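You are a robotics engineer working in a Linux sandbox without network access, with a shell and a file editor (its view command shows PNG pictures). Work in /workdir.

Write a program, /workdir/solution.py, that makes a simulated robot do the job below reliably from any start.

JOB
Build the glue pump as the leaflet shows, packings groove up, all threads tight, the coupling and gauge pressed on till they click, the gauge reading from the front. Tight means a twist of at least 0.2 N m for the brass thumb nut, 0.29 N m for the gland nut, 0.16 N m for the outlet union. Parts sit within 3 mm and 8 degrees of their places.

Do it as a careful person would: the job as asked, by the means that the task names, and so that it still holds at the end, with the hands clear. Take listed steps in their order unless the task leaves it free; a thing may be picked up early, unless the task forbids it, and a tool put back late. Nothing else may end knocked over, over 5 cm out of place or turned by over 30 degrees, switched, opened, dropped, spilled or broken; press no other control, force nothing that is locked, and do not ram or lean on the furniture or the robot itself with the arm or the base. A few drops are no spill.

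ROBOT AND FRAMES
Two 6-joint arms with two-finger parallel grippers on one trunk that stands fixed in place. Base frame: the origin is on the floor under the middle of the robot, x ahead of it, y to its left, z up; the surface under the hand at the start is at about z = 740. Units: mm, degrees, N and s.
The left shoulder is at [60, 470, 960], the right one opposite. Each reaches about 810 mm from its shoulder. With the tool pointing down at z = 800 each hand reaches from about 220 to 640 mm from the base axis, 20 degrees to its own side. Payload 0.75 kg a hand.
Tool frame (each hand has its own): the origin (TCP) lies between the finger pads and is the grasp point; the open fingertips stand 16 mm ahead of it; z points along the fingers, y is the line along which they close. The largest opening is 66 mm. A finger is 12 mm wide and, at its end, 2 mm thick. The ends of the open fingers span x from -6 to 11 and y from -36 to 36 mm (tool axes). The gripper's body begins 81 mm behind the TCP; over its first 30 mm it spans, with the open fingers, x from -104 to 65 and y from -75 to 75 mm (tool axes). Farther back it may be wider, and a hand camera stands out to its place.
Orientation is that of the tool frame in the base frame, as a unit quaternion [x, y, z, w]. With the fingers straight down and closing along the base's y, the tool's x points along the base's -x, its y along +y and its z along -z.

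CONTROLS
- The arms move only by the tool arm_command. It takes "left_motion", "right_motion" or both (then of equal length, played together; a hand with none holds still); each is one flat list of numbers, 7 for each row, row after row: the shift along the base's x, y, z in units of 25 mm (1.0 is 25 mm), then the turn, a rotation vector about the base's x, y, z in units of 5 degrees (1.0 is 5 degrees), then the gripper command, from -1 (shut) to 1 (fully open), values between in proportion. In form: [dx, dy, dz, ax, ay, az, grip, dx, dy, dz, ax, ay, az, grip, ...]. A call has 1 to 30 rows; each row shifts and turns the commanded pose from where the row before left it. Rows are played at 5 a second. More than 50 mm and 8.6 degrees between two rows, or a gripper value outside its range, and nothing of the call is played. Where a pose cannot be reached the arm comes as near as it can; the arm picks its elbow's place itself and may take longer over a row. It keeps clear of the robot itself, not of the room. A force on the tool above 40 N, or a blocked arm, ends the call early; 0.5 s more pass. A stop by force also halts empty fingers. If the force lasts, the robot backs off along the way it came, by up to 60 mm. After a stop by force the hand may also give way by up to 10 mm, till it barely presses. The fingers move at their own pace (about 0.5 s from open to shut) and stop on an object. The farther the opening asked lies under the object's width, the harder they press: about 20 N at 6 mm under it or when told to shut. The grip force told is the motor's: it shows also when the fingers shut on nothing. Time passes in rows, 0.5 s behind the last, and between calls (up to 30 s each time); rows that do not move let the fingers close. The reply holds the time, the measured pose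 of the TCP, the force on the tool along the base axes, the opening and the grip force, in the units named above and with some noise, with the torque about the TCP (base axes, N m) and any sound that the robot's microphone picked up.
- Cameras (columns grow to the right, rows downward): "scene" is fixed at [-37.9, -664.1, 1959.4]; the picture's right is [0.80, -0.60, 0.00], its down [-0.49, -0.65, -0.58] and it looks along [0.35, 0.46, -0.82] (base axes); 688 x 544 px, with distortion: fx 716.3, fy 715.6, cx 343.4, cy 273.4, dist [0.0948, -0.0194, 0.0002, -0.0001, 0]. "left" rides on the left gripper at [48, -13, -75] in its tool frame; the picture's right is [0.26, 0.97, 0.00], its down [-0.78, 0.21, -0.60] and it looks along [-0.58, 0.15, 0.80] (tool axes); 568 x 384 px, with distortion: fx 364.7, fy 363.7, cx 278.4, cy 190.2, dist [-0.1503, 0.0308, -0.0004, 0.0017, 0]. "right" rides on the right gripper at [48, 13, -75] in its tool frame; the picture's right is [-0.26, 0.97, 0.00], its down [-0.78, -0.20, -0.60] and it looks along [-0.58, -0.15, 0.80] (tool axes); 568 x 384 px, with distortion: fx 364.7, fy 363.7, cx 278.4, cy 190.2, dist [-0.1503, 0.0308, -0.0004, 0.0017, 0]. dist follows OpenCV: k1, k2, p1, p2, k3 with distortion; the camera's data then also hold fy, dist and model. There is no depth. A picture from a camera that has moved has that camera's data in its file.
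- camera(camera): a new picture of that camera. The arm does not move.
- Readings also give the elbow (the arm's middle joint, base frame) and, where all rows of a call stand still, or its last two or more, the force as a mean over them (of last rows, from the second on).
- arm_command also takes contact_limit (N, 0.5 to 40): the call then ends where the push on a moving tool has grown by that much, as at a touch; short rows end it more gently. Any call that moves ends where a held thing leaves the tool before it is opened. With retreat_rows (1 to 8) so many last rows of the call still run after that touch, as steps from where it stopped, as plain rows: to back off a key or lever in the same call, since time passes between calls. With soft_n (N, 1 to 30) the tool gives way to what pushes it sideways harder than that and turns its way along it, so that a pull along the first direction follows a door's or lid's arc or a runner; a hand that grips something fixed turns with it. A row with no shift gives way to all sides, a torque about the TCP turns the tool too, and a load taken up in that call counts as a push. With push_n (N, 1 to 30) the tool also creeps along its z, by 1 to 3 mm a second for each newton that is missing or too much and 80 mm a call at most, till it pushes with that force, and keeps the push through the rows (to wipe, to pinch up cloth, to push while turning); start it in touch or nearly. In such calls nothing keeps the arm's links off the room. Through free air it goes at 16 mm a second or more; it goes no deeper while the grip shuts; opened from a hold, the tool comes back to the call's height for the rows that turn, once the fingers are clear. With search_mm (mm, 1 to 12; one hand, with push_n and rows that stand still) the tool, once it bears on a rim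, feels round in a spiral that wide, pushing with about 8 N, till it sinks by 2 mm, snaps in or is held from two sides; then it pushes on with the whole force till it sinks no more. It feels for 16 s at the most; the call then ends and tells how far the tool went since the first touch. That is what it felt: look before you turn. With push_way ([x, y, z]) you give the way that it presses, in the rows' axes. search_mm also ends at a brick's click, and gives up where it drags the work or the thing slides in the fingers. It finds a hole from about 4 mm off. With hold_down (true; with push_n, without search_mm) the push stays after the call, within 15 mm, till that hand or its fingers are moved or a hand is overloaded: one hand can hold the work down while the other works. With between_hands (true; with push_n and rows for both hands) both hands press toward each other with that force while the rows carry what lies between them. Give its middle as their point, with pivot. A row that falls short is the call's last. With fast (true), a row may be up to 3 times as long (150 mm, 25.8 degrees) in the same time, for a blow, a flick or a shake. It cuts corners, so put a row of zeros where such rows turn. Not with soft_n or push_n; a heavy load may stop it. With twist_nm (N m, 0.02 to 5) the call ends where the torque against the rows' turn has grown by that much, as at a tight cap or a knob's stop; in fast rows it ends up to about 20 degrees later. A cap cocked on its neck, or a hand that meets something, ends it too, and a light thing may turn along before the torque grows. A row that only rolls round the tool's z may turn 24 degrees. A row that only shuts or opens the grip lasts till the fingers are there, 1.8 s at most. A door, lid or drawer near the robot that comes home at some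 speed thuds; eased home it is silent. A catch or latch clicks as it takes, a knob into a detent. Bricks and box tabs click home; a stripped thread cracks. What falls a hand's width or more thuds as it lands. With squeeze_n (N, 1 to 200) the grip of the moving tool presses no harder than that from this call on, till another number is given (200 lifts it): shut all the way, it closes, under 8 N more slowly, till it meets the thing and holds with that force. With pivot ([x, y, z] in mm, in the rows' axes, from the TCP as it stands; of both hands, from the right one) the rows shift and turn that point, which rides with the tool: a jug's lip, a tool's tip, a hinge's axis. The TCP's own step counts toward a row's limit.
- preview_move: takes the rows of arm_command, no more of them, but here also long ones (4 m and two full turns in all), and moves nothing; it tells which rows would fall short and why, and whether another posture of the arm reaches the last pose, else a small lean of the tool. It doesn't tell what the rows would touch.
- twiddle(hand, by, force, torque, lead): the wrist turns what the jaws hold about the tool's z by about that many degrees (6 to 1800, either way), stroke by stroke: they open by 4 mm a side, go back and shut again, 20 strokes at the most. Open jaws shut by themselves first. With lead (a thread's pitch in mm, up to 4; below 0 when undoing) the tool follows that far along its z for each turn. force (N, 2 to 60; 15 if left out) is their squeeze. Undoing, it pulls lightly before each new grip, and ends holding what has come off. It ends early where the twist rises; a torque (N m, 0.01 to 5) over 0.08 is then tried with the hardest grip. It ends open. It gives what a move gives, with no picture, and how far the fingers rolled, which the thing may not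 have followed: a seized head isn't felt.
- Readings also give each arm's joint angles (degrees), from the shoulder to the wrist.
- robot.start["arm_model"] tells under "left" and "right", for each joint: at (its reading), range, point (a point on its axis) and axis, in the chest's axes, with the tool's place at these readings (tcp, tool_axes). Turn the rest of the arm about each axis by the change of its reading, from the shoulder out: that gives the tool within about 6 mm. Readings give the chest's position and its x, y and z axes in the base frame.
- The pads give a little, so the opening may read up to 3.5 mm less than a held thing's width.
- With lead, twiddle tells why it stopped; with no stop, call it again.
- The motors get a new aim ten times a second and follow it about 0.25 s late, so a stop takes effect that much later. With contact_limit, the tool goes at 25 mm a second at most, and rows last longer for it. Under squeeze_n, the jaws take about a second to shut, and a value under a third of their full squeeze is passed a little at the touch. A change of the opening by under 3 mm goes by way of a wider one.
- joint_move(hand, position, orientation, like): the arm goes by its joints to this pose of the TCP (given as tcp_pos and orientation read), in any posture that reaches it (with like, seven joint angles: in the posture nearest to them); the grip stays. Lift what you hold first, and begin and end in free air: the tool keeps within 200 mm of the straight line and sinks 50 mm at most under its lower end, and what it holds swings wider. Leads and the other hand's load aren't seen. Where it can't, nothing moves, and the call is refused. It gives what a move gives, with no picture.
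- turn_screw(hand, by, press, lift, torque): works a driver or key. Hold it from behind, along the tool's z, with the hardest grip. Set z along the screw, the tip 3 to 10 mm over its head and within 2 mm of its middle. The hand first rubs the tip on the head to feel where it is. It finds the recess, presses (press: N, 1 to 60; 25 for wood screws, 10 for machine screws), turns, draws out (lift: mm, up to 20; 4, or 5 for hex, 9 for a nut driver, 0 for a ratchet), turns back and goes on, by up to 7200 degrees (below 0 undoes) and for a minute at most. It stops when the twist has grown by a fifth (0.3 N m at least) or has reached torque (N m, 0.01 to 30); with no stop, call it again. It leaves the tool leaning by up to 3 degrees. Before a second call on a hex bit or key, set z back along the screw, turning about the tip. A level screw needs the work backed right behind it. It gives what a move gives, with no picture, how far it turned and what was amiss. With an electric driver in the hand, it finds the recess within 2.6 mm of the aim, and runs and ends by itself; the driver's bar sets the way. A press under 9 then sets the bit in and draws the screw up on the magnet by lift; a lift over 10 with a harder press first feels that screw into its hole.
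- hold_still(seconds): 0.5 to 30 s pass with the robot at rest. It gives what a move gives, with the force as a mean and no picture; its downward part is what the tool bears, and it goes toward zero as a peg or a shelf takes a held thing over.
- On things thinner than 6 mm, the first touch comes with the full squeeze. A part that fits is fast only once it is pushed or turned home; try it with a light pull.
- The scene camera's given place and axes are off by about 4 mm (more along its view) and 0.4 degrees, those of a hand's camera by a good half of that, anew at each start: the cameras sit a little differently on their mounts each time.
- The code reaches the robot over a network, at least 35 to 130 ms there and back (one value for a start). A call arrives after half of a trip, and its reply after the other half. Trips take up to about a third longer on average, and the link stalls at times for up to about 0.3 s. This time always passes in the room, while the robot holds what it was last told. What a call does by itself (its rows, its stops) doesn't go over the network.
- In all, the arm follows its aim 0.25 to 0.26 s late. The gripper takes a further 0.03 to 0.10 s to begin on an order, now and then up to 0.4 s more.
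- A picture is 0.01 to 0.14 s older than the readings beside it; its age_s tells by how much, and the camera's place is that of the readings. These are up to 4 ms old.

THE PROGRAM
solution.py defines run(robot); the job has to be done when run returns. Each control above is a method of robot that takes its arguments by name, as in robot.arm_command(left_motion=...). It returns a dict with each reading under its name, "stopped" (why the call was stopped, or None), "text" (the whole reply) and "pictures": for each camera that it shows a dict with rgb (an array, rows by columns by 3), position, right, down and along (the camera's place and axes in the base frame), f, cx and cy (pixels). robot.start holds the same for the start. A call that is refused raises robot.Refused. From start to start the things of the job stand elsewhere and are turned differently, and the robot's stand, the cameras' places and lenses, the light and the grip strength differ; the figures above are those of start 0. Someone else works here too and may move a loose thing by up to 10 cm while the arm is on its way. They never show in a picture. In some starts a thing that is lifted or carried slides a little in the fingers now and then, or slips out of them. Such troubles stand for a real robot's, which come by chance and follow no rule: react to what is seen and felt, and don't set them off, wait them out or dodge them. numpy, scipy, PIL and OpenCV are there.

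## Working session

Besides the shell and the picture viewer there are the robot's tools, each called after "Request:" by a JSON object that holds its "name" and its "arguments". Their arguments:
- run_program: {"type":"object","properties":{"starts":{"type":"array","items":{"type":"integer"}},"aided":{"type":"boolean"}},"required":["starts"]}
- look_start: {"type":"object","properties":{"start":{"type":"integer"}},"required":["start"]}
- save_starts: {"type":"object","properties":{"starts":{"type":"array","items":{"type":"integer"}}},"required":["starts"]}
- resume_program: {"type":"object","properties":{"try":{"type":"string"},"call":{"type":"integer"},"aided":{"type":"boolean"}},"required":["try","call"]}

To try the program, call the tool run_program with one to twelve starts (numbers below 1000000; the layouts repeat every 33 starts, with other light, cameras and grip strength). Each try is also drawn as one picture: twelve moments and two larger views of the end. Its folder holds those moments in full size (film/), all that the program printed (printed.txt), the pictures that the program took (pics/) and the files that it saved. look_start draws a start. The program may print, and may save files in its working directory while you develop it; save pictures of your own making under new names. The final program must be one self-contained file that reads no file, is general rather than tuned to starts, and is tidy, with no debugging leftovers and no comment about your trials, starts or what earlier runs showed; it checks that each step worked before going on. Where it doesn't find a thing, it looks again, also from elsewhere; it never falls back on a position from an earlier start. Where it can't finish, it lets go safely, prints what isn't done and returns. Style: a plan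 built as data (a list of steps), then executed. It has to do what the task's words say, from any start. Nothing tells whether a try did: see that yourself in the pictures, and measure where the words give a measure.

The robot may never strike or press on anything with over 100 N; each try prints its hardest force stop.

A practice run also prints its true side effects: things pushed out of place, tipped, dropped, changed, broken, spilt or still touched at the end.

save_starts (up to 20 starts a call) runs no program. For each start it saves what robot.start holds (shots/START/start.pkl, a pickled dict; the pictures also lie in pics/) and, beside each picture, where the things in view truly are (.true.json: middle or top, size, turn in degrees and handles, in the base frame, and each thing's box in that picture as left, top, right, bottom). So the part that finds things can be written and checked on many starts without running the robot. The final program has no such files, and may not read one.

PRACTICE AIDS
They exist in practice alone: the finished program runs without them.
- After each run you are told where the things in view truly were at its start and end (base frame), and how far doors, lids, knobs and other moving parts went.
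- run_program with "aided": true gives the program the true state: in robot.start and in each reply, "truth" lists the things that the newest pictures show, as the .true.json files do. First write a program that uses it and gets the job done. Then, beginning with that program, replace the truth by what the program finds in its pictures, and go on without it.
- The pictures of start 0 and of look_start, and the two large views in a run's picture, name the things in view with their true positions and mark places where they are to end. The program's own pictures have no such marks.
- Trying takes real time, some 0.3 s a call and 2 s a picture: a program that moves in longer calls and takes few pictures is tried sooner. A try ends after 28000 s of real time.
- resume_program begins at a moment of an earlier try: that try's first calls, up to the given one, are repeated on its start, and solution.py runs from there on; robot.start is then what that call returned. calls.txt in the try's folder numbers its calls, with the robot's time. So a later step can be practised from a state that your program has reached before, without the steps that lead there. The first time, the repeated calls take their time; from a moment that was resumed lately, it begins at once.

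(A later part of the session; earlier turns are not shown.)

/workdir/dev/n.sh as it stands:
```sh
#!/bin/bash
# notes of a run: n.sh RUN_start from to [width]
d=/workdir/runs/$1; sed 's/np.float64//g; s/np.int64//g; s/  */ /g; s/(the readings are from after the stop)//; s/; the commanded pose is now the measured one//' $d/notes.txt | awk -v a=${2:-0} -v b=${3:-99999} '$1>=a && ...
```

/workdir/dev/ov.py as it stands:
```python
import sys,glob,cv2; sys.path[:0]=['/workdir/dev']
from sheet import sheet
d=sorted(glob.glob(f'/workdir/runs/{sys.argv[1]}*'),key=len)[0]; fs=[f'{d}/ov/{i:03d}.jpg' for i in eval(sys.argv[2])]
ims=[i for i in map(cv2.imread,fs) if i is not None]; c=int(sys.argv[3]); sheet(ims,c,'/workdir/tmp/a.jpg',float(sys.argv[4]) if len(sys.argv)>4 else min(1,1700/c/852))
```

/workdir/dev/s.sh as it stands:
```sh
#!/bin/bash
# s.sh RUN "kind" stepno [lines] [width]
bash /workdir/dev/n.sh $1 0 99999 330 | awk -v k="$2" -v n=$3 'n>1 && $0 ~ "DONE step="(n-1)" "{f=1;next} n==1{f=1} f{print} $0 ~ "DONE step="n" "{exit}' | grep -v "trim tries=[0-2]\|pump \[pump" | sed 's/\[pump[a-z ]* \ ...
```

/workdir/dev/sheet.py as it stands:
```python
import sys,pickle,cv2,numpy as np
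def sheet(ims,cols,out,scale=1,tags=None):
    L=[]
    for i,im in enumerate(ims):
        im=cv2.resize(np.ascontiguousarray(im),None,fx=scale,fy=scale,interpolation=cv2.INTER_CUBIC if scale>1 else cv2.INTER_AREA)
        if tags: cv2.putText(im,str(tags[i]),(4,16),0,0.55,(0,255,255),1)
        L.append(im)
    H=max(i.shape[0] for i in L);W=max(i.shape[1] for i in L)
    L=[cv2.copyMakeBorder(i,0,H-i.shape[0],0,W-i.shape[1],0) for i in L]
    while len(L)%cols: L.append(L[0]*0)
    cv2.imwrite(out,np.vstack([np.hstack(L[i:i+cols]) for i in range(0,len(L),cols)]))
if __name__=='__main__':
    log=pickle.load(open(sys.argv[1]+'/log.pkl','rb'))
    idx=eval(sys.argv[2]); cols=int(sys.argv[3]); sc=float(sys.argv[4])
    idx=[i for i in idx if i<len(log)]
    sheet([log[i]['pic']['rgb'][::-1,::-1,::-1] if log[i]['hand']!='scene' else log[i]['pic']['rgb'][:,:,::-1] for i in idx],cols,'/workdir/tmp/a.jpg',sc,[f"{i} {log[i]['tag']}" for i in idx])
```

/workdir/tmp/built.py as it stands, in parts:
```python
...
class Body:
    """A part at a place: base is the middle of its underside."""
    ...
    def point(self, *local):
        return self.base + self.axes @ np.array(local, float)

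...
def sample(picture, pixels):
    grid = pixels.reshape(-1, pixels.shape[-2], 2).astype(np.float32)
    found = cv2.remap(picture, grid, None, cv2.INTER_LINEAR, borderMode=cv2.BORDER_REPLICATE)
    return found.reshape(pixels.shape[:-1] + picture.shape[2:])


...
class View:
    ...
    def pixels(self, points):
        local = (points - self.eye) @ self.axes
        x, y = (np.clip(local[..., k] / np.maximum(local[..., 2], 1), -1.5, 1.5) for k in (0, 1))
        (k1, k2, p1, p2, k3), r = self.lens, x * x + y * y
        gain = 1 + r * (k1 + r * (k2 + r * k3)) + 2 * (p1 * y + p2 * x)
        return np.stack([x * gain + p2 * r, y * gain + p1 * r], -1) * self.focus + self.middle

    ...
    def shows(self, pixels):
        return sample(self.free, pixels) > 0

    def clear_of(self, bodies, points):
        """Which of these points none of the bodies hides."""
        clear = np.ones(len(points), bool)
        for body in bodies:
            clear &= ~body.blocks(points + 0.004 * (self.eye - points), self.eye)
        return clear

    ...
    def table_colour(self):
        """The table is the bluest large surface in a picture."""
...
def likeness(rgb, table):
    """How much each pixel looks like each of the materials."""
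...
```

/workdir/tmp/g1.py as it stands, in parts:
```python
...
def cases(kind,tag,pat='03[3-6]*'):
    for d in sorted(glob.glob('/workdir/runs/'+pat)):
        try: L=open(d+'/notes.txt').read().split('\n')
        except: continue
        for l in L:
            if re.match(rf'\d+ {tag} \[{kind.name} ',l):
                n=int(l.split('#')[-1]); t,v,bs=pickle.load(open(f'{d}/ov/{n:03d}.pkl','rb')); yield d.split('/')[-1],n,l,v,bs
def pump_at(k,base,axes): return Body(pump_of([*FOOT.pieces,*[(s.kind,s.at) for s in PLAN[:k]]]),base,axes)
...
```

View /workdir/tmp/a.jpg

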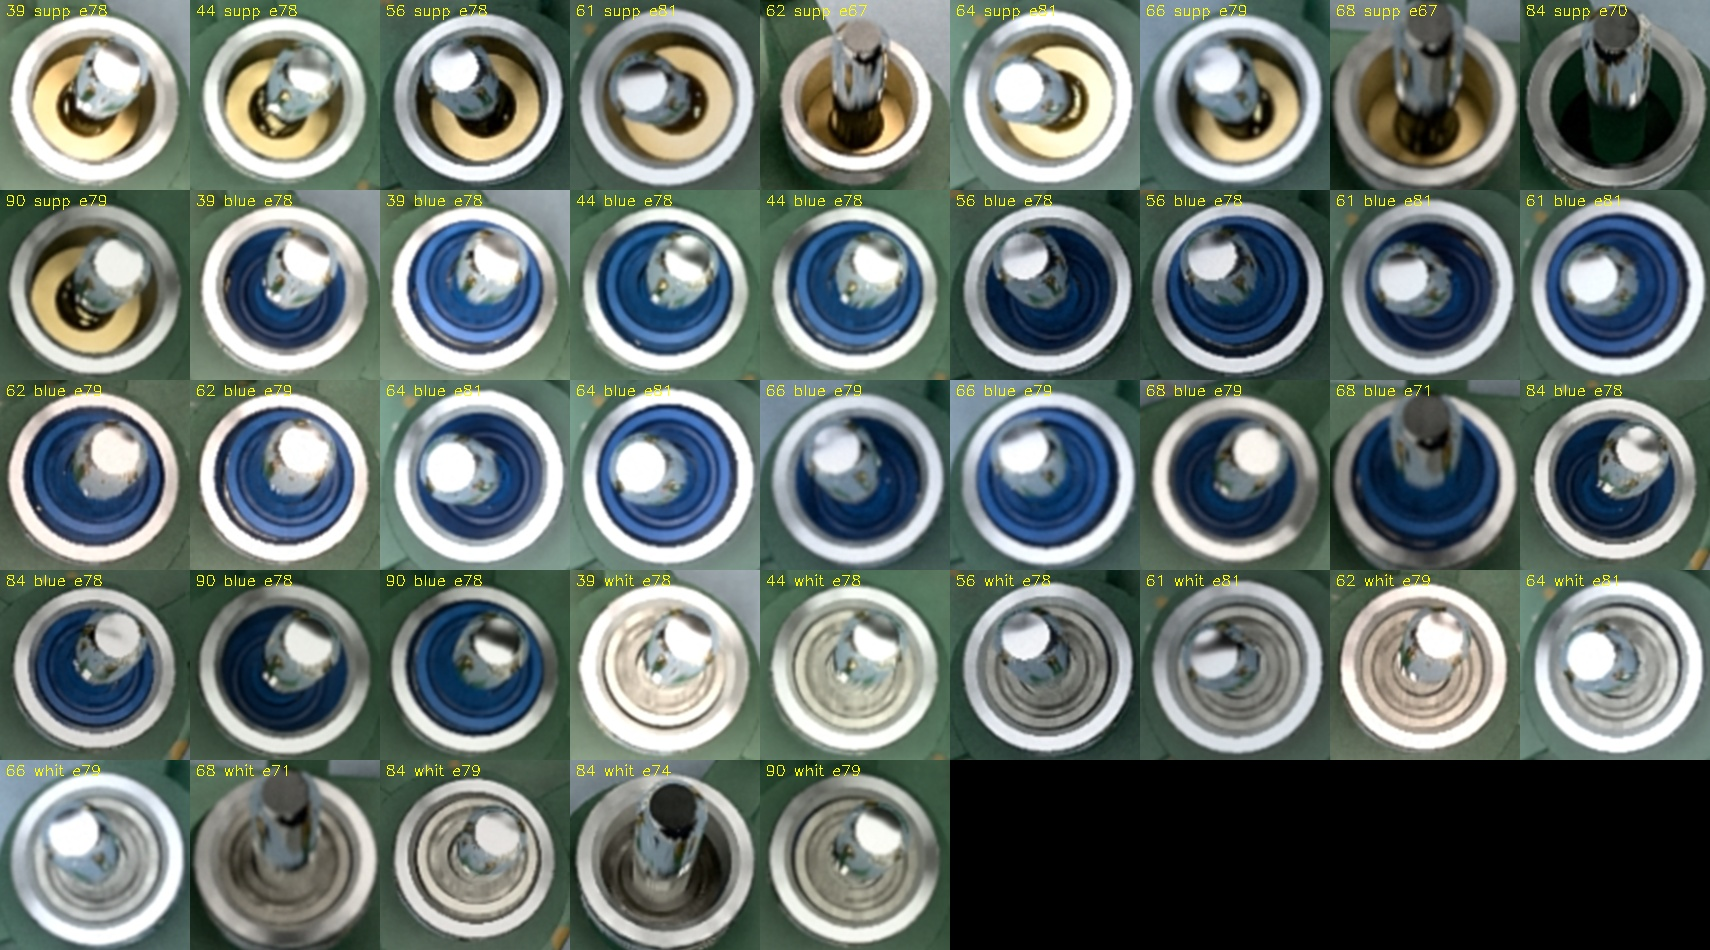

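```bash
cd /workdir; cat > tmp/k2.py <<'E'
import sys; sys.path[:0]=['/workdir/tmp']
from g1 import *
import collections
res=collections.defaultdict(list)
for kind in RING,BLUE,WHITE:
  seen=set()
  for d,n,l,v,bs in cases(kind,'inspect','03[6-9]*'):
    k={RING:10,WHITE:12}.get(kind,13 if d in seen else 11); seen.add(d)
    pump=pump_at(k,*bs[1][1:]); body=Body(kind,pump.point(*PLAN[k].at))
    points = body.base + np.vstack([(r0 + r1) / 2 * CIRCLE + (z0 + z1) / 2 * UP for _, _, r0, z0, r1, z1 in kind.cones]) @ body.axes.T
    px=v.pixels(points); like=likeness(sample(v.picture,px[None]),v.table_colour()); sh=v.shows(px)&v.clear_of([pump],points)
    res[k].append((d[4:]+f'#{n}',sh.sum(),{c:round(float(like[c][0][sh].mean()),2) for c in ('brass','blue','white')}))
for k,r in sorted(res.items()):
    c=PLAN[k].kind.colour; r.sort(key=lambda x:x[2][c]); print(k,c); [print('  ',x) for x in r[:5]]
    print('  max others',{o:max(x[2][o] for x in r) for o in ('brass','blue','white')},'min n',min(x[1] for x in r),len(r))
E
timeout 300 python3 tmp/k2.py
```

```text
10 brass
   ('start84#84', np.int64(30), {'brass': 0.0, 'blue': 0.0, 'white': 0.26})
   ('start39#71', np.int64(37), {'brass': 0.83, 'blue': 0.0, 'white': 0.12})
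   ('start15#68', np.int64(36), {'brass': 0.88, 'blue': 0.0, 'white': 0.12})
   ('start23#82', np.int64(38), {'brass': 0.89, 'blue': 0.0, 'white': 0.25})
   ('start64#83', np.int64(36), {'brass': 0.9, 'blue': 0.0, 'white': 0.3})
  max others {'brass': 1.0, 'blue': 0.0, 'white': 0.3} min n 10 30
11 blue
   ('start64#88', np.int64(56), {'brass': 0.0, 'blue': 0.5, 'white': 0.0})
   ('start61#94', np.int64(56), {'brass': 0.0, 'blue': 0.53, 'white': 0.02})
   ('start39#77', np.int64(56), {'brass': 0.0, 'blue': 0.57, 'white': 0.02})
   ('start23#87', np.int64(56), {'brass': 0.0, 'blue': 0.59, 'white': 0.02})
   ('start15#74', np.int64(57), {'brass': 0.0, 'blue': 0.69, 'white': 0.0})
  max others {'brass': 0.0, 'blue': 0.98, 'white': 0.02} min n 41 30
12 white
   ('start84#102', np.int64(59), {'brass': 0.34, 'blue': 0.0, 'white': 0.73})
   ('start32#81', np.int64(58), {'brass': 0.23, 'blue': 0.0, 'white': 0.79})
   ('start9#96', np.int64(57), {'brass': 0.1, 'blue': 0.0, 'white': 0.95})
   ('start60#87', np.int64(58), {'brass': 0.15, 'blue': 0.0, 'white': 0.97})
   ('start15#80', np.int64(62), {'brass': 0.03, 'blue': 0.0, 'white': 0.97})
  max others {'brass': 0.34, 'blue': 0.0, 'white': 1.0} min n 56 31
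13 blue
   ('start64#98', np.int64(64), {'brass': 0.0, 'blue': 0.58, 'white': 0.0})
   ('start23#97', np.int64(63), {'brass': 0.0, 'blue': 0.61, 'white': 0.0})
   ('start62#88', np.int64(67), {'brass': 0.0, 'blue': 0.64, 'white': 0.0})
   ('start31#87', np.int64(64), {'brass': 0.0, 'blue': 0.74, 'white': 0.0})
   ('start39#91', np.int64(63), {'brass': 0.0, 'blue': 0.76, 'white': 0.0})
  max others {'brass': 0.01, 'blue': 1.0, 'white': 0.05} min n 59 30
```

```bash
cd /workdir; for s in 58 61 44; do echo == $s; cat runs/039_start$s/printed.txt | cut -c1-200; done; bash dev/s.sh 039_start58 x 4 60 240
```

```text
== 58
cylinder: the fingers did not close on the cylinder
cylinder: the left arm was stopped: stopped in row 10 (left hand): the held thing left the tool; the commanded pose is now the measured one
IMPASSE cylinder Impasse('the cylinder was not found')
end
== 61
ball cage: it sits too high
cylinder: the fingers did not close on the cylinder
gasket: the left hand does not reach [458.0  40.0 857.0]
gasket: the left hand does not reach [440.0  40.0 874.0]
end
== 44
cylinder: the fingers did not close on the cylinder
thumb nut: the left arm was stopped: stopped in row 4 (left hand): the force on the tool passed its limit at 40 N (the readings are from after the stop); the commanded pose is now the measured one
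end
126 plan kind=cylinder arm=left lean=0 cost=1.01 relay=None
129 pick s0.57 v1.00 moved=[ 0.4 -0.2 -0.0] yaw=-0.00 tilt=0.00 truth=cylinder(283,252,38 t0 y96) #15
133 trim tries=3 miss=[0.2 0.1]
135 descend tries=2 owed=-0.03 miss=[ 0.1 0.4 -1.4]
136 TROUBLE why=the fingers did not close on the cylinder
141 refind Ps0.65 moved=[-0.1 0.1 -0.0] yaw=0.05 #16
141 plan kind=cylinder arm=left lean=8 cost=5.24 relay=None
143 pick s0.61 v1.00 moved=[-0.7 0.2 -0.1] yaw=-0.00 tilt=0.14 truth=cylinder(283,252,38 t0 y96) #17
148 trim tries=4 miss=[ 0.1 -0.4]
151 descend tries=3 owed=0.96 miss=[ 0.6 -0.7 -0.3]
152 grip opening=43.70 force=32.70 miss=[ 0.6 -0.7 -0.3]
155 TROUBLE why=the left arm was stopped: stopped in row 10 (left hand): the held thing left the tool
160 refind Ps0.64 moved=[ 0.0 -0.0 0.0] yaw=0.03 #18
162 search s0.44 v1.00 [cylinder [425.5 177.0 784.8] s0.29 v0.96] [cylinder [553.8 128.6 764.2] s0.33 v0.56] ev=[32, -1, 3] #19
164 search s0.29 v1.00 [cylinder [482.3 223.9 784.2] s0.27 v1.00] [cylinder [414.5 65.4 764.6] s0.35 v0.68] ev=[-2, -8, 6] #20
166 search s0.21 v1.00 [cylinder [373.2 211.8 783.6] s0.23 v1.00] [cylinder [459.7 270.3 816.0] s0.27 v1.00] [cylinder [486.4 258.9 763.8] s0.25 v0.96] ev=[-9, -9, -3, -5] #21
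168 search s0.31 v1.00 [cylinder [405.5 196.5 784.1] s0.30 v1.00] [cylinder [415.3 243.3 783.9] s0.29 v0.81] [cylinder [492.6 280.5 763.4] s0.27 v0.55] [cylinder [526.7 114.8 764.4] s0.47 v0.49] ev=[1, -1, -1, -2, 12] #22
170 search s0.39 v0.79 [cylinder [415.5 174.5 783.6] s0.30 v0.90] [cylinder [ 492.3 -135.1 740.0] s0.33 v0.44] ev=[8, 0, 2] #23
172 search s0.46 v1.00 [cylinder [ 529.9 -108.8 763.7] s0.20 v1.00] ev=[15, -9] #24
175 search s0.40 v0.74 [cylinder [411.4 295.4 784.3] s0.31 v0.85] ev=[13, 2] #25
177 search s0.38 v1.00 [cylinder [446.0 287.4 783.5] s0.38 v0.21] [cylinder [491.9 20.0 763.6] s0.32 v0.39] ev=[16, 3, 1] #26
179 search s0.23 v0.15 [cylinder [438.1 190.4 783.5] s0.00 v0.09] [cylinder [525.7 171.2 763.6] s0.42 v0.52] ev=[-2, 0, 10] #27
181 search s0.35 v0.70 [cylinder [459.1 294.8 783.5] s0.33 v1.00] [cylinder [504.7 193.0 783.6] s0.40 v0.37] ev=[4, 3, 3] #28
183 search ev=[] #29
185 search ev=[] #30
187 search ev=[] #31
189 search ev=[] #32
192 search ev=[] #33
196 search s0.30 v0.65 ev=[0] #34
198 search ev=[] #35
200 search ev=[] #36
202 search ev=[] #37
204 search ev=[] #38
206 search ev=[] #39
208 search ev=[] #40
210 search ev=[] #41
213 search ev=[] #42
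215 search ev=[] #43
215 IMPASSE why=the cylinder was not found
216 plan kind=small ball arm=left lean=0 cost=0.44 relay=None
218 pick s0.60 v1.00 moved=[ 0.7 -0.4 -0.0] yaw=-0.07 tilt=0.00 truth=ball(404,484,7 t0 y-86) #44
221 descend tries=2 owed=0.66 miss=[-2.2 0.1 -1.9]
222 grip opening=12.10 force=33.10 miss=[-2.2 0.1 -1.9]
233 descend tries=4 owed=5.06 miss=[-0.3 0.2 0.8]
233 laid d=[-0.3 0.2 0.8] F=[ 0.7 1.0 10.9] op=12.10
240 inspect s0.66 v1.00 Ps0.00 d=[-0.0 -0.0 0.3] tilt=0.33 yaw=-0.02 =ball(493,257,37 t44 y-122) #47
240 DONE step=4 clock=471.80
```

```bash
cd /workdir; sed -n '133,138p' runs/039_start58/replies.txt | cut -c1-300; head -c 600 runs/039_start58/calls.txt; echo; sed -n '134,139p' runs/039_start58/calls.txt | cut -c1-300; grep -h "did not close" -B3 runs/039_start{61,44}/notes.txt | cut -c1-200; for r in runs/03[6-9]*; do grep -A8 "pick \[cylinder" $r/notes.txt | grep -o "grip opening=[0-9.]* force=[0-9.]*"; done | sort | uniq -c;  python3 dev/ov.py 039_start58 "[19,20,21,22,23,24]" 3
```

```text
133 arm_command {} t=258.1 left joints allow a turn about the tool's z of: [170.0, -170.0]
134 arm_command {} t=259.9 left joints allow a turn about the tool's z of: [170.0, -170.0]
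135 arm_command {} t=261.2 left joints allow a turn about the tool's z of: [170.0, -170.0]
136 arm_command {'squeeze_n': 200} t=262.3 left joints allow a turn about the tool's z of: [170.0, -170.0]
137 arm_command {} t=263.3 left joints allow a turn about the tool's z of: [170.0, -170.0]
138 arm_command {} t=265.2 left joints allow a turn about the tool's z of: [170.0, -170.0]
1 1.1 s joint_move
2 1.9 s joint_move
3 5.7 s arm_command
4 9.9 s arm_command
5 10.1 s camera
6 14.5 s arm_command
7 14.6 s camera
8 18.8 s arm_command
9 18.9 s camera
10 23.2 s arm_command
11 23.4 s camera
12 27.8 s arm_command
13 27.9 s camera
14 33.5 s arm_command
15 33.6 s camera
16 37.4 s arm_command
17 37.6 s camera
18 41.6 s arm_command
19 41.7 s camera
20 46.0 s arm_command
21 46.2 s camera
22 50.0 s arm_command
23 50.1 s camera
24 53.4 s arm_command
25 56.5 s arm_command
26 56.6 s camera
27 61.0 s arm_command
28 61.1 s camera
29 64.9 s arm_command
30 65.0 s camera
31 69.5 s arm_comman
134 259.9 s arm_command
135 261.2 s arm_command
136 262.3 s arm_command
137 263.3 s arm_command
138 265.2 s arm_command
139 266.2 s arm_command
200 pick [cylinder [515.6 211.8 740.0] s0.57 v1.00] moved=[ 0.1  0.4 -0.0] yaw=-0.00 tilt=0.00 truth=cylinder(520,202,38 t0 y-47) #21
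201 trim  tries=0 miss=[0.1 0.9]
203 descend  tries=2 owed=-3.45 miss=[-2.5  0.9 -3.3]
204 TROUBLE  why=the fingers did not close on the cylinder
--
138 pick [cylinder [291.0 101.0 740.0] s0.76 v1.00] moved=[0.5 0.1 0.0] yaw=0.00 tilt=0.00 truth=cylinder(285,105,38 t0 y-71) #15
139 trim  tries=0 miss=[0.4 0.9]
141 descend  tries=2 owed=-0.55 miss=[ 0.6  0.0 -0.9]
142 TROUBLE  why=the fingers did not close on the cylinder
```

View /workdir/tmp/a.jpg

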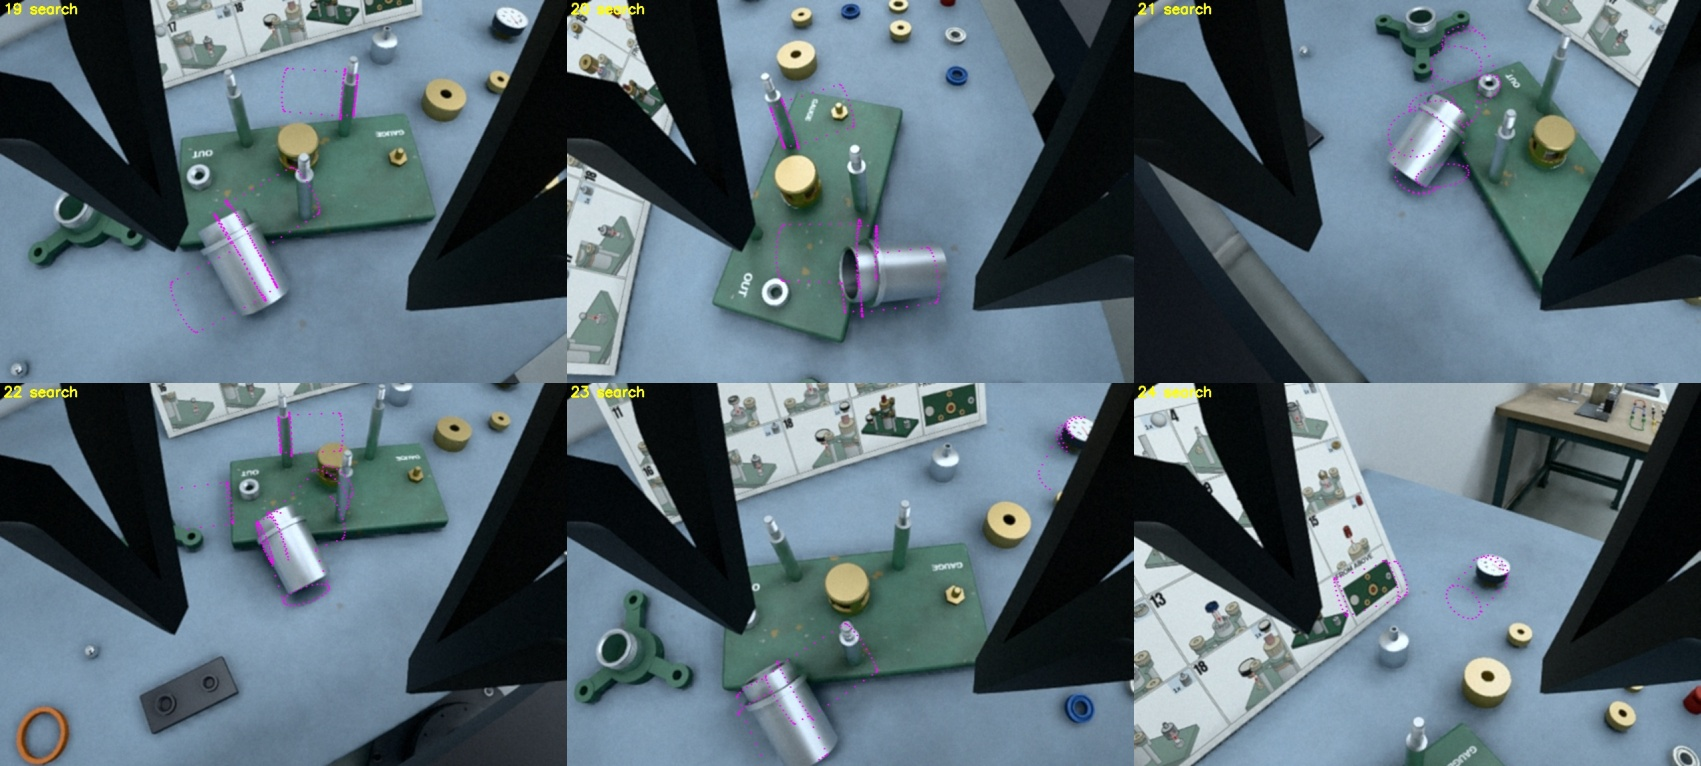

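```bash
cd /workdir; bash dev/s.sh 039_start82 x 3 70 230; echo; for r in runs/03[3-9]*; do awk -v r=$(basename $r) '/ plan /{split($0,a,"kind=");split(a[2],b," arm");k=b[1]} /held thing left|shut on nothing/{f=1; kk=k; why=($0~/nothing/)?"N":"L"} f&&/ pick /{i=index($0,"truth="); print r, kk, why, substr($0,i+6); f=0} f&&/ inspect /{print r,kk,why,"onpump"; f=0} f&&/IMPASSE/{print r,kk,why,"IMPASSE"; f=0}' $r/notes.txt; done
```

```text
139 plan kind=ball cage arm=left lean=0 cost=10.72 relay=[310.0 -10.0 740.0]
143 pick s0.65 v1.00 moved=[0.3 0.8 0.0] yaw=0.00 tilt=0.00 truth=cage(384,401,17 t0 y-16) #12
147 descend tries=2 owed=-0.41 miss=[-0.6 -0.3 -0.2]
148 grip opening=36.10 force=29.20 miss=[-0.6 -0.3 -0.2]
151 descend tries=1 owed=-1.60 miss=[-0.4 0.6 -0.4]
153 plan kind=ball cage arm=right lean=22 cost=52.86 relay=None
157 pick s0.60 v1.00 moved=[-3.1 2.8 0.0] yaw=0.00 tilt=0.00 truth=cage(307,-8,17 t0 y73) #13
161 descend tries=2 owed=0.84 miss=[-0.4 -0.5 0.4]
162 grip opening=36.30 force=28.90 miss=[-0.4 -0.5 0.4]
164 TROUBLE why=the right arm was stopped: stopped in row 8 (right hand): the held thing left the tool
171 search s0.60 v1.00 [ball cage [ 513.1 -177.0 758.5] s0.27 v0.83] [ball cage [ 420.4 -134.9 758.3] s0.31 v1.00] [ball cage [361.8 -5.5 740.0] s0.35 v1.00] ev=[39, -2, 1, 6] #14
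171 turn kind=ball cage cost=53.21 tilt=89.98 to=('right', 90, array([ 393.3, -413.0, 758.5]), (-0.12))
174 pick s0.53 v1.00 moved=[ 0.2 -0.2 0.0] yaw=-16.47 tilt=90.14 truth=cage(366,-11,19 t90 y74) #15
178 trim tries=3 miss=[0.0 0.4]
180 descend tries=2 owed=0.81 miss=[0.5 0.2 0.2]
181 TROUBLE why=the fingers did not close on the ball cage
186 refind Ps0.61 moved=[ 0.4 -0.1 0.7] yaw=-0.02 #16
186 turn kind=ball cage cost=62.25 tilt=90.14 to=('left', 90, array([393.3, 413.0, 758.5]), (-0.12))
189 pick s0.46 v1.00 moved=[-1.6 -4.0 -0.7] yaw=-16.21 tilt=89.80 truth=cage(365,-15,19 t90 y74) #17
193 descend tries=2 owed=1.51 miss=[-0.6 0.3 -1.2]
194 TROUBLE why=the fingers did not close on the ball cage
201 refind Ps0.64 moved=[ 0.2 -0.1 -0.0] yaw=-0.03 #18
201 turn kind=ball cage cost=105.36 tilt=89.80 to=('right', 90, array([ 393.3, -413.0, 758.5]), (-0.12))
203 pick s0.08 v1.00 moved=[17.1 1.1 0.8] yaw=-12.60 tilt=90.03 truth= #19
205 search ev=[] #20
207 search s0.25 v0.98 ev=[-4] #21
209 search ev=[] #22
211 search s0.19 v0.94 [ball cage [538.5 -96.0 778.5] s0.57 v0.19] ev=[-8, 5] #23
214 search ev=[] #24
216 search ev=[] #25
218 search s0.29 v0.83 ev=[-1] #26
220 search ev=[] #27
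222 search s0.25 v0.95 [ball cage [ 569.3 -128.2 758.4] s0.38 v0.34] ev=[-4, 2] #28
224 search ev=[] #29
226 search ev=[] #30
228 search ev=[] #31
230 search ev=[] #32
233 search ev=[] #33
235 search ev=[] #34
238 search s0.31 v1.00 [ball cage [ 537.6 -151.4 758.5] s0.60 v1.00] [ball cage [ 480.8 -131.9 758.5] s0.37 v0.32] ev=[1, 28, 2] #35
238 turn kind=ball cage cost=10000.00 tilt=89.95 to=None
238 TROUBLE why=no hand can stand the ball cage up again
243 refind Ps0.62 moved=[-0.0 0.2 0.0] yaw=0.03 #36
245 search ev=[] #37
247 search s0.26 v1.00 [ball cage [ 565.0 -146.0 758.5] s0.22 v1.00] ev=[-3, -7] #38
249 search ev=[] #39
252 search s0.25 v0.49 ev=[-2] #40
254 search s0.15 v0.86 [ball cage [ 442.7 -122.8 758.5] s0.14 v1.00] ev=[-8, -15] #41
256 search ev=[] #42
258 search ev=[] #43
260 search s0.20 v0.95 [ball cage [ 580.8 -263.8 758.5] s0.23 v0.80] ev=[-7, -4] #44
262 search s0.24 v1.00 [ball cage [570.4 65.1 758.6] s0.24 v1.00] ev=[-5, -5] #45
264 search ev=[] #46
266 search ev=[] #47
268 search ev=[] #48
271 search ev=[] #49
273 search ev=[] #50
275 search ev=[] #51
278 search s0.35 v1.00 [ball cage [ 554.1 -160.3 758.6] s0.37 v0.37] [ball cage [ 474.4 -128.1 740.0] s0.24 v0.88] [ball cage [ 455.5 -129.9 758.5] s0.50 v0.88] ev=[6, 2, -4, 10] #52
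278 turn kind=ball cage cost=10000.00 tilt=89.99 to=None
278 TROUBLE why=no hand can stand the ball cage up again
282 refind Ps0.63 moved=[-0.1 -0.0 0.0] yaw=-0.07 #53
284 search ev=[] #54
286 search s0.27 v1.00 [ball cage [ 565.2 -145.7 758.5] s0.22 v1.00] ev=[-2, -7] #55
288 search s0.15 v0.59 [ball cage [399.7 52.8 758.6] s0.24 v0.79] [ball cage [ 553.0 -104.3 778.6] s0.19 v0.67] ev=[-6, -4, -7] #56
291 search s0.30 v0.58 ev=[0] #57
293 search ev=[] #58
295 search ev=[] #59
297 search s0.24 v1.00 ev=[-6] #60
299 search ev=[] #61

033_start0 thumb nut N onpump
033_start0 thumb nut N onpump
033_start0 thumb nut L onpump
033_start0 thumb nut L onpump
033_start0 thumb nut N onpump
033_start0 thumb nut N onpump
033_start0 thumb nut N onpump
033_start0 thumb nut N onpump
033_start0 thumb nut N onpump
033_start12 thumb nut N onpump
033_start12 thumb nut N onpump
033_start12 thumb nut N onpump
033_start12 thumb nut N onpump
033_start12 thumb nut N onpump
033_start12 thumb nut N onpump
033_start12 thumb nut N onpump
033_start13 thumb nut N onpump
033_start13 thumb nut L onpump
033_start13 thumb nut L onpump
033_start13 thumb nut L onpump
033_start13 thumb nut L onpump
033_start13 thumb nut L onpump
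033_start18 valve seat L seat(518,141,8 t0 y4) #3
033_start19 thumb nut L onpump
033_start19 thumb nut L onpump
033_start19 thumb nut N onpump
033_start24 thumb nut N onpump
033_start24 thumb nut N onpump
033_start24 thumb nut N onpump
033_start24 thumb nut N onpump
033_start24 thumb nut N onpump
033_start24 thumb nut N onpump
033_start24 thumb nut N onpump
033_start24 thumb nut N onpump
033_start27 thumb nut N onpump
033_start27 thumb nut L onpump
033_start27 thumb nut L onpump
033_start27 thumb nut L onpump
033_start27 thumb nut L onpump
033_start27 thumb nut N onpump
033_start28 top casting L casting(643,359,21 t0 y-2) #32
033_start28 thumb nut L onpump
033_start28 thumb nut N onpump
033_start28 thumb nut L onpump
033_start28 thumb nut L onpump
033_start28 thumb nut L onpump
033_start28 thumb nut L onpump
033_start28 thumb nut L onpump
033_start28 thumb nut N onpump
033_start3 thumb nut N onpump
033_start3 thumb nut N onpump
033_start3 thumb nut N onpump
033_start3 thumb nut L onpump
033_start3 thumb nut N onpump
033_start3 thumb nut N onpump
033_start3 thumb nut N onpump
033_start3 thumb nut N onpump
033_start8 cylinder L  #15
033_start8 thumb nut L onpump
033_start8 thumb nut N onpump
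033_start8 thumb nut N onpump
033_start8 thumb nut N onpump
033_start8 thumb nut L onpump
033_start8 thumb nut N onpump
033_start8 thumb nut N onpump
036_start11 thumb nut N nut(480,209,27 t180 y119) #51
036_start11 support ring L ring(384,4,4 t180 y11) #88
036_start4 thumb nut N  #47
036_start51 valve seat N seat(530,138,8 t0 y14) #2
036_start51 valve seat N seat(530,138,8 t0 y14) #3
036_start51 valve seat N seat(530,138,8 t0 y14) #4
036_start51 valve seat N seat(530,138,8 t0 y14) #5
036_start51 valve seat N seat(530,138,8 t0 y14) #6
036_start51 valve seat N seat(530,138,8 t0 y14) #7
036_start51 valve seat N seat(530,138,8 t0 y14) #8
036_start51 valve seat N seat(530,138,8 t0 y14) #9
036_start51 valve seat N IMPASSE
036_start60 valve seat N  #2
036_start60 gasket N gasket(566,468,4 t0 y10) #25
036_start60 gasket L gasket(564,466,4 t0 y14) #27
036_start60 gasket N gasket(563,465,4 t0 y15) #28
038_start23 piston N piston(316,389,50 t0 y117) #29
038_start23 outlet union L  #168
039_start58 cylinder L IMPASSE
039_start64 valve seat L seat(527,410,8 t0 y-81) #3
039_start64 top casting L casting(524,378,21 t0 y56) #36
039_start64 thumb nut N nut(377,31,7 t180 y-114) #43
039_start64 thumb nut L nut(375,25,7 t180 y-114) #48
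039_start66 top casting N  #36
039_start68 top casting N  #34
039_start82 ball cage L cage(366,-11,19 t90 y74) #15
039_start84 support ring L ring(372,73,24 t180 y-104) #78
039_start84 gauge L  #142awk: fatal: cannot open file `runs/034_start2/notes.txt' for reading: No such file or directory
awk: fatal: cannot open file `runs/035_start13/notes.txt' for reading: No such file or directory
```

```bash
cd /workdir; python3 dev/ov.py 039_start82 "[14,15,17,19,20,21,23,35,39]" 3; cat runs/039_start82/printed.txt | cut -c1-160; sed -n '175,182p;190,195p' runs/039_start82/replies.txt | cut -c1-250
```

```text
ball cage: the right arm was stopped: stopped in row 8 (right hand): the held thing left the tool; the commanded pose is now the measured one
ball cage: the fingers did not close on the ball cage
ball cage: the fingers did not close on the ball cage
ball cage: no hand can stand the ball cage up again
ball cage: no hand can stand the ball cage up again
ball cage: no hand can stand the ball cage up again
ball cage: no hand can stand the ball cage up again
ball cage: the ball cage could not be picked up
ball cage: the fingers did not close on the ball cage
IMPASSE ball cage Impasse('9 attempts at the ball cage failed')
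small ball: the fingers did not close on the small ball
end
175 arm_command {} t=374.1 right joints allow a turn about the tool's z of: [100.0, -250.0]
176 arm_command {} t=375.7 right joints allow a turn about the tool's z of: [100.0, -250.0]
177 arm_command {} t=377.4 right joints allow a turn about the tool's z of: [100.0, -250.0]
178 arm_command {} t=379.0 right joints allow a turn about the tool's z of: [100.0, -250.0]
179 arm_command {} t=381.4 right joints allow a turn about the tool's z of: [100.0, -250.0]
180 arm_command {} t=382.6 right joints allow a turn about the tool's z of: [100.0, -250.0]
181 arm_command {'squeeze_n': 200} t=383.6 right joints allow a turn about the tool's z of: [100.0, -250.0]
182 arm_command {} t=384.6 right joints allow a turn about the tool's z of: [100.0, -250.0]
190 arm_command {} t=403.8 left joints allow a turn about the tool's z of: [210.0, -130.0]
191 arm_command {} t=405.4 left joints allow a turn about the tool's z of: [210.0, -130.0]
192 arm_command {} t=407.6 left joints allow a turn about the tool's z of: [210.0, -130.0]
193 arm_command {} t=409.0 left joints allow a turn about the tool's z of: [210.0, -130.0]
194 arm_command {'squeeze_n': 200} t=414.6 left joints allow a turn about the tool's z of: [210.0, -130.0]
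195 arm_command {} t=416.8 left joints allow a turn about the tool's z of: [210.0, -130.0]
```

View /workdir/tmp/a.jpg

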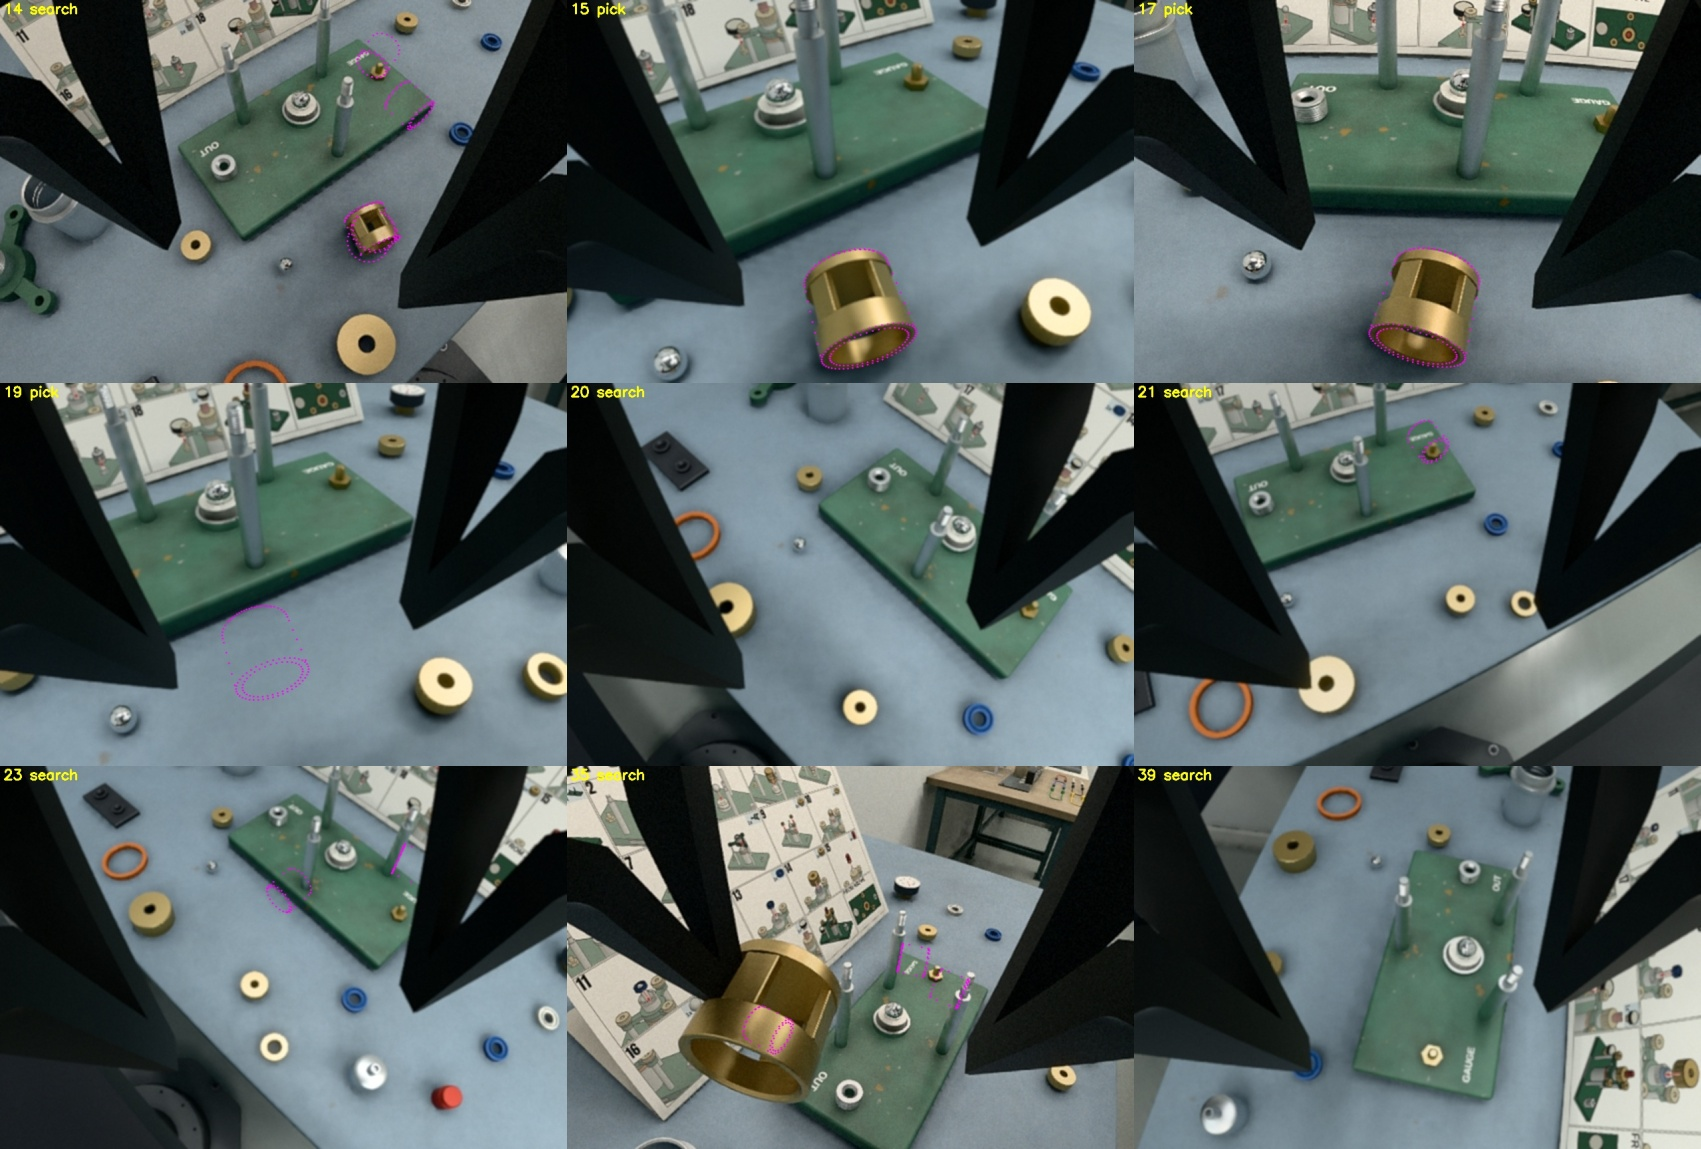

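```bash
cd /workdir; bash dev/s.sh 039_start64 x 8 70 200 | grep -v "^[0-9]* stroke \|prove"; echo; bash dev/s.sh 039_start84 x 19 50 200
```

```text
286 plan kind=thumb nut arm=left lean=29 cost=66.89 relay=None
288 pick s0.73 v1.00 moved=[-0.8 0.2 -0.0] yaw=-0.00 tilt=0.00 truth=nut(368,-12,7 t0 y86) #41
293 descend tries=3 owed=-0.50 miss=[-0.9 -0.3 -0.9]
294 grip opening=25.80 force=32.90 miss=[-0.9 -0.3 -0.9]
295 TROUBLE why=the left fingers are shut on nothing
301 search s0.70 v1.00 [thumb nut [379.7 30.0 740.0] s0.78 v1.00] ev=[33, 28] #42
301 plan kind=thumb nut arm=left lean=29 cost=83.86 relay=None
305 pick s0.58 v1.00 moved=[ 1.6 2.1 14.7] yaw=-0.00 tilt=179.53 truth=nut(377,31,7 t180 y-114) #43
305 turn kind=thumb nut cost=52.84 tilt=179.53 to=('right', 92, array([ 451.3, -357.4, 753.7]), (0.6))
310 pick s0.55 v1.00 moved=[-0.2 -0.3 0.0] yaw=-0.00 tilt=179.86 truth=nut(377,31,7 t180 y-114) #44
317 descend tries=4 owed=6.76 miss=[0.4 0.7 1.0]
318 grip opening=26.10 force=32.60 miss=[0.4 0.7 1.0]
322 TROUBLE why=the right arm was stopped: stopped in row 8 (right hand): the held thing left the tool
329 refind Ps0.56 moved=[ 0.2 -0.2 0.9] yaw=-0.03 #45
332 search s0.60 v0.38 ev=[9] #46
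334 search s0.76 v0.85 [thumb nut [ 606.7 -136.9 740.0] s0.79 v0.95] [thumb nut [378.2 25.4 740.0] s0.76 v0.85] ev=[23, 21, 23] #47
334 plan kind=thumb nut arm=left lean=29 cost=86.50 relay=None
338 pick s0.53 v1.00 moved=[ 1.5 0.9 14.7] yaw=0.00 tilt=179.95 truth=nut(375,25,7 t180 y-114) #48
338 turn kind=thumb nut cost=53.55 tilt=179.95 to=('left', 92, array([466.3, 283.5, 753.7]), (0.6))
343 pick s0.54 v1.00 moved=[-0.0 -0.1 0.1] yaw=0.00 tilt=179.91 truth=nut(375,25,7 t180 y-114) #49
348 trim tries=3 miss=[0.1 0.9]
353 descend tries=4 owed=3.85 miss=[ 0.3 -0.5 0.6]
354 grip opening=25.20 force=33.10 miss=[ 0.3 -0.5 0.6]
362 descend tries=4 owed=7.04 miss=[ 1.4 -0.5 1.3]
364 turn kind=thumb nut cost=14.47 tilt=92.00 to=('left', 0, array([470.0, 390.0, 740.0]), (0.63))
368 pick s0.46 v1.00 moved=[-0.2 -2.4 -0.2] yaw=58.72 tilt=91.46 truth=nut(467,286,13 t90 y149) #50
372 descend tries=2 owed=-0.32 miss=[-0.8 -0.0 -0.3]
373 grip opening=25.20 force=32.90 miss=[-0.8 -0.0 -0.3]
380 descend tries=4 owed=3.29 miss=[ 0.8 -0.6 0.6]
382 plan kind=thumb nut arm=left lean=29 cost=68.08 relay=None
385 pick s0.58 v1.00 moved=[-0.3 -1.9 0.2] yaw=70.00 tilt=0.34 truth=nut(467,387,7 t0 y174) #51
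390 descend tries=2 owed=0.86 miss=[-0.3 0.6 -0.7]
391 grip opening=25.80 force=32.40 miss=[-0.3 0.6 -0.7]
395 held s0.78 v0.76 moved=[0.2 0.1 0.0] tilt=[ 0.1 0.1 -0.4] #52
398 descend tries=2 owed=0.57 miss=[-0.7 1.1 -2.4]
406 trim tries=7 miss=[-0.7 0.1]
406 hover d=[ 0.2 0.4 -1.1] F=[-5.3 5.8 1.7] op=25.80
407 sunk d=[ 0.8 0.1 -1.1] F=[-2.6 2.7 3.9] op=25.80
409 wiggled d=[-0.5 0.2 -7.9] F=[-19.8 14.8 2.6] op=25.80
411 strokes cost=183.71 arm=left lean=43 first=300 last=270
415 inspect s0.84 v0.96 Ps0.00 d=[-0.4 0.7 8.5] tilt=0.39 yaw=-0.00 =nut(527,14,122 t0 y-15) #55
421 descend tries=3 owed=1.99 miss=[-0.4 0.1 -1.4]

1335 plan kind=gauge arm=right lean=22 cost=21.33 relay=None
1338 pick s0.69 v1.00 moved=[ 0.1 -0.3 0.0] yaw=-71.00 tilt=0.00 truth= #140
1343 descend tries=3 owed=-0.83 miss=[-1.6 -1.2 -1.8]
1344 grip opening=42.30 force=32.30 miss=[-1.6 -1.2 -1.8]
1345 TROUBLE why=the right arm was stopped: stopped in row 5 (right hand): the held thing left the tool
1350 search s0.61 v1.00 [gauge [ 514.2 -518.5 749.4] s0.31 v0.97] ev=[51, 1] #141
1350 turn kind=gauge cost=29.36 tilt=54.94 to=('right', 0, array([ 390.0, -230.0, 740.0]), (0.35))
1352 pick s0.55 v1.00 moved=[ 0.3 -0.0 -0.0] yaw=12.33 tilt=55.84 truth= #142
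1356 descend tries=2 owed=0.16 miss=[-2.7 -0.7 -2.0]
1357 grip opening=42.60 force=32.30 miss=[-2.7 -0.7 -2.0]
1361 descend tries=1 owed=-0.99 miss=[-0.2 0.6 0.1]
1363 plan kind=gauge arm=right lean=15 cost=22.04 relay=None
1367 pick s0.67 v1.00 moved=[ 1.1 0.7 -0.1] yaw=-236.00 tilt=0.00 truth= #143
1367 plan kind=gauge arm=right lean=15 cost=21.56 relay=None
1369 pick s0.76 v1.00 moved=[ 0.1 0.0 -0.1] yaw=-236.00 tilt=0.00 truth= #144
1377 trim tries=7 miss=[-0.8 0.3]
1379 descend tries=2 owed=0.82 miss=[ 0.3 -0.0 -0.5]
1380 grip opening=42.60 force=31.30 miss=[ 0.3 -0.0 -0.5]
1383 held s0.71 v0.75 moved=[ 0.1 -0.4 -1.0] tilt=[ 0.2 -0.2 2.8] #145
1386 descend tries=2 owed=-1.98 miss=[-0.4 -0.1 -0.4]
1386 hover d=[0.3 0.9 3.6] F=[-6.0 -7.6 3.9] op=42.60
1387 sunk d=[-0.0 0.1 -3.1] F=[-10.2 -15.0 4.2] op=42.60
1389 wiggled d=[ 0.3 -0.4 -10.4] F=[-1.7 -4.8 2.5] op=42.60
1391 strokes cost=61.33 arm=right lean=22 first=100 last=10
1395 inspect s0.70 v1.00 Ps0.00 d=[ 0.4 -1.0 1.4] tilt=0.00 yaw=-0.53 = #148
1401 trim tries=4 miss=[0.0 0.6]
1403 descend tries=2 owed=6.62 miss=[-0.1 -0.6 -0.3]
1405 press force=-3 d=[0.1 0.2 0.6] heard=[]
1406 press force=4 d=[-0.5 -0.2 -1.0] heard=['snap']
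1412 inspect s0.73 v1.00 Ps0.00 d=[ 0.1 -1.7 0.2] tilt=0.00 yaw=-1.55 = #150
1412 DONE step=19 clock=2536.10
```

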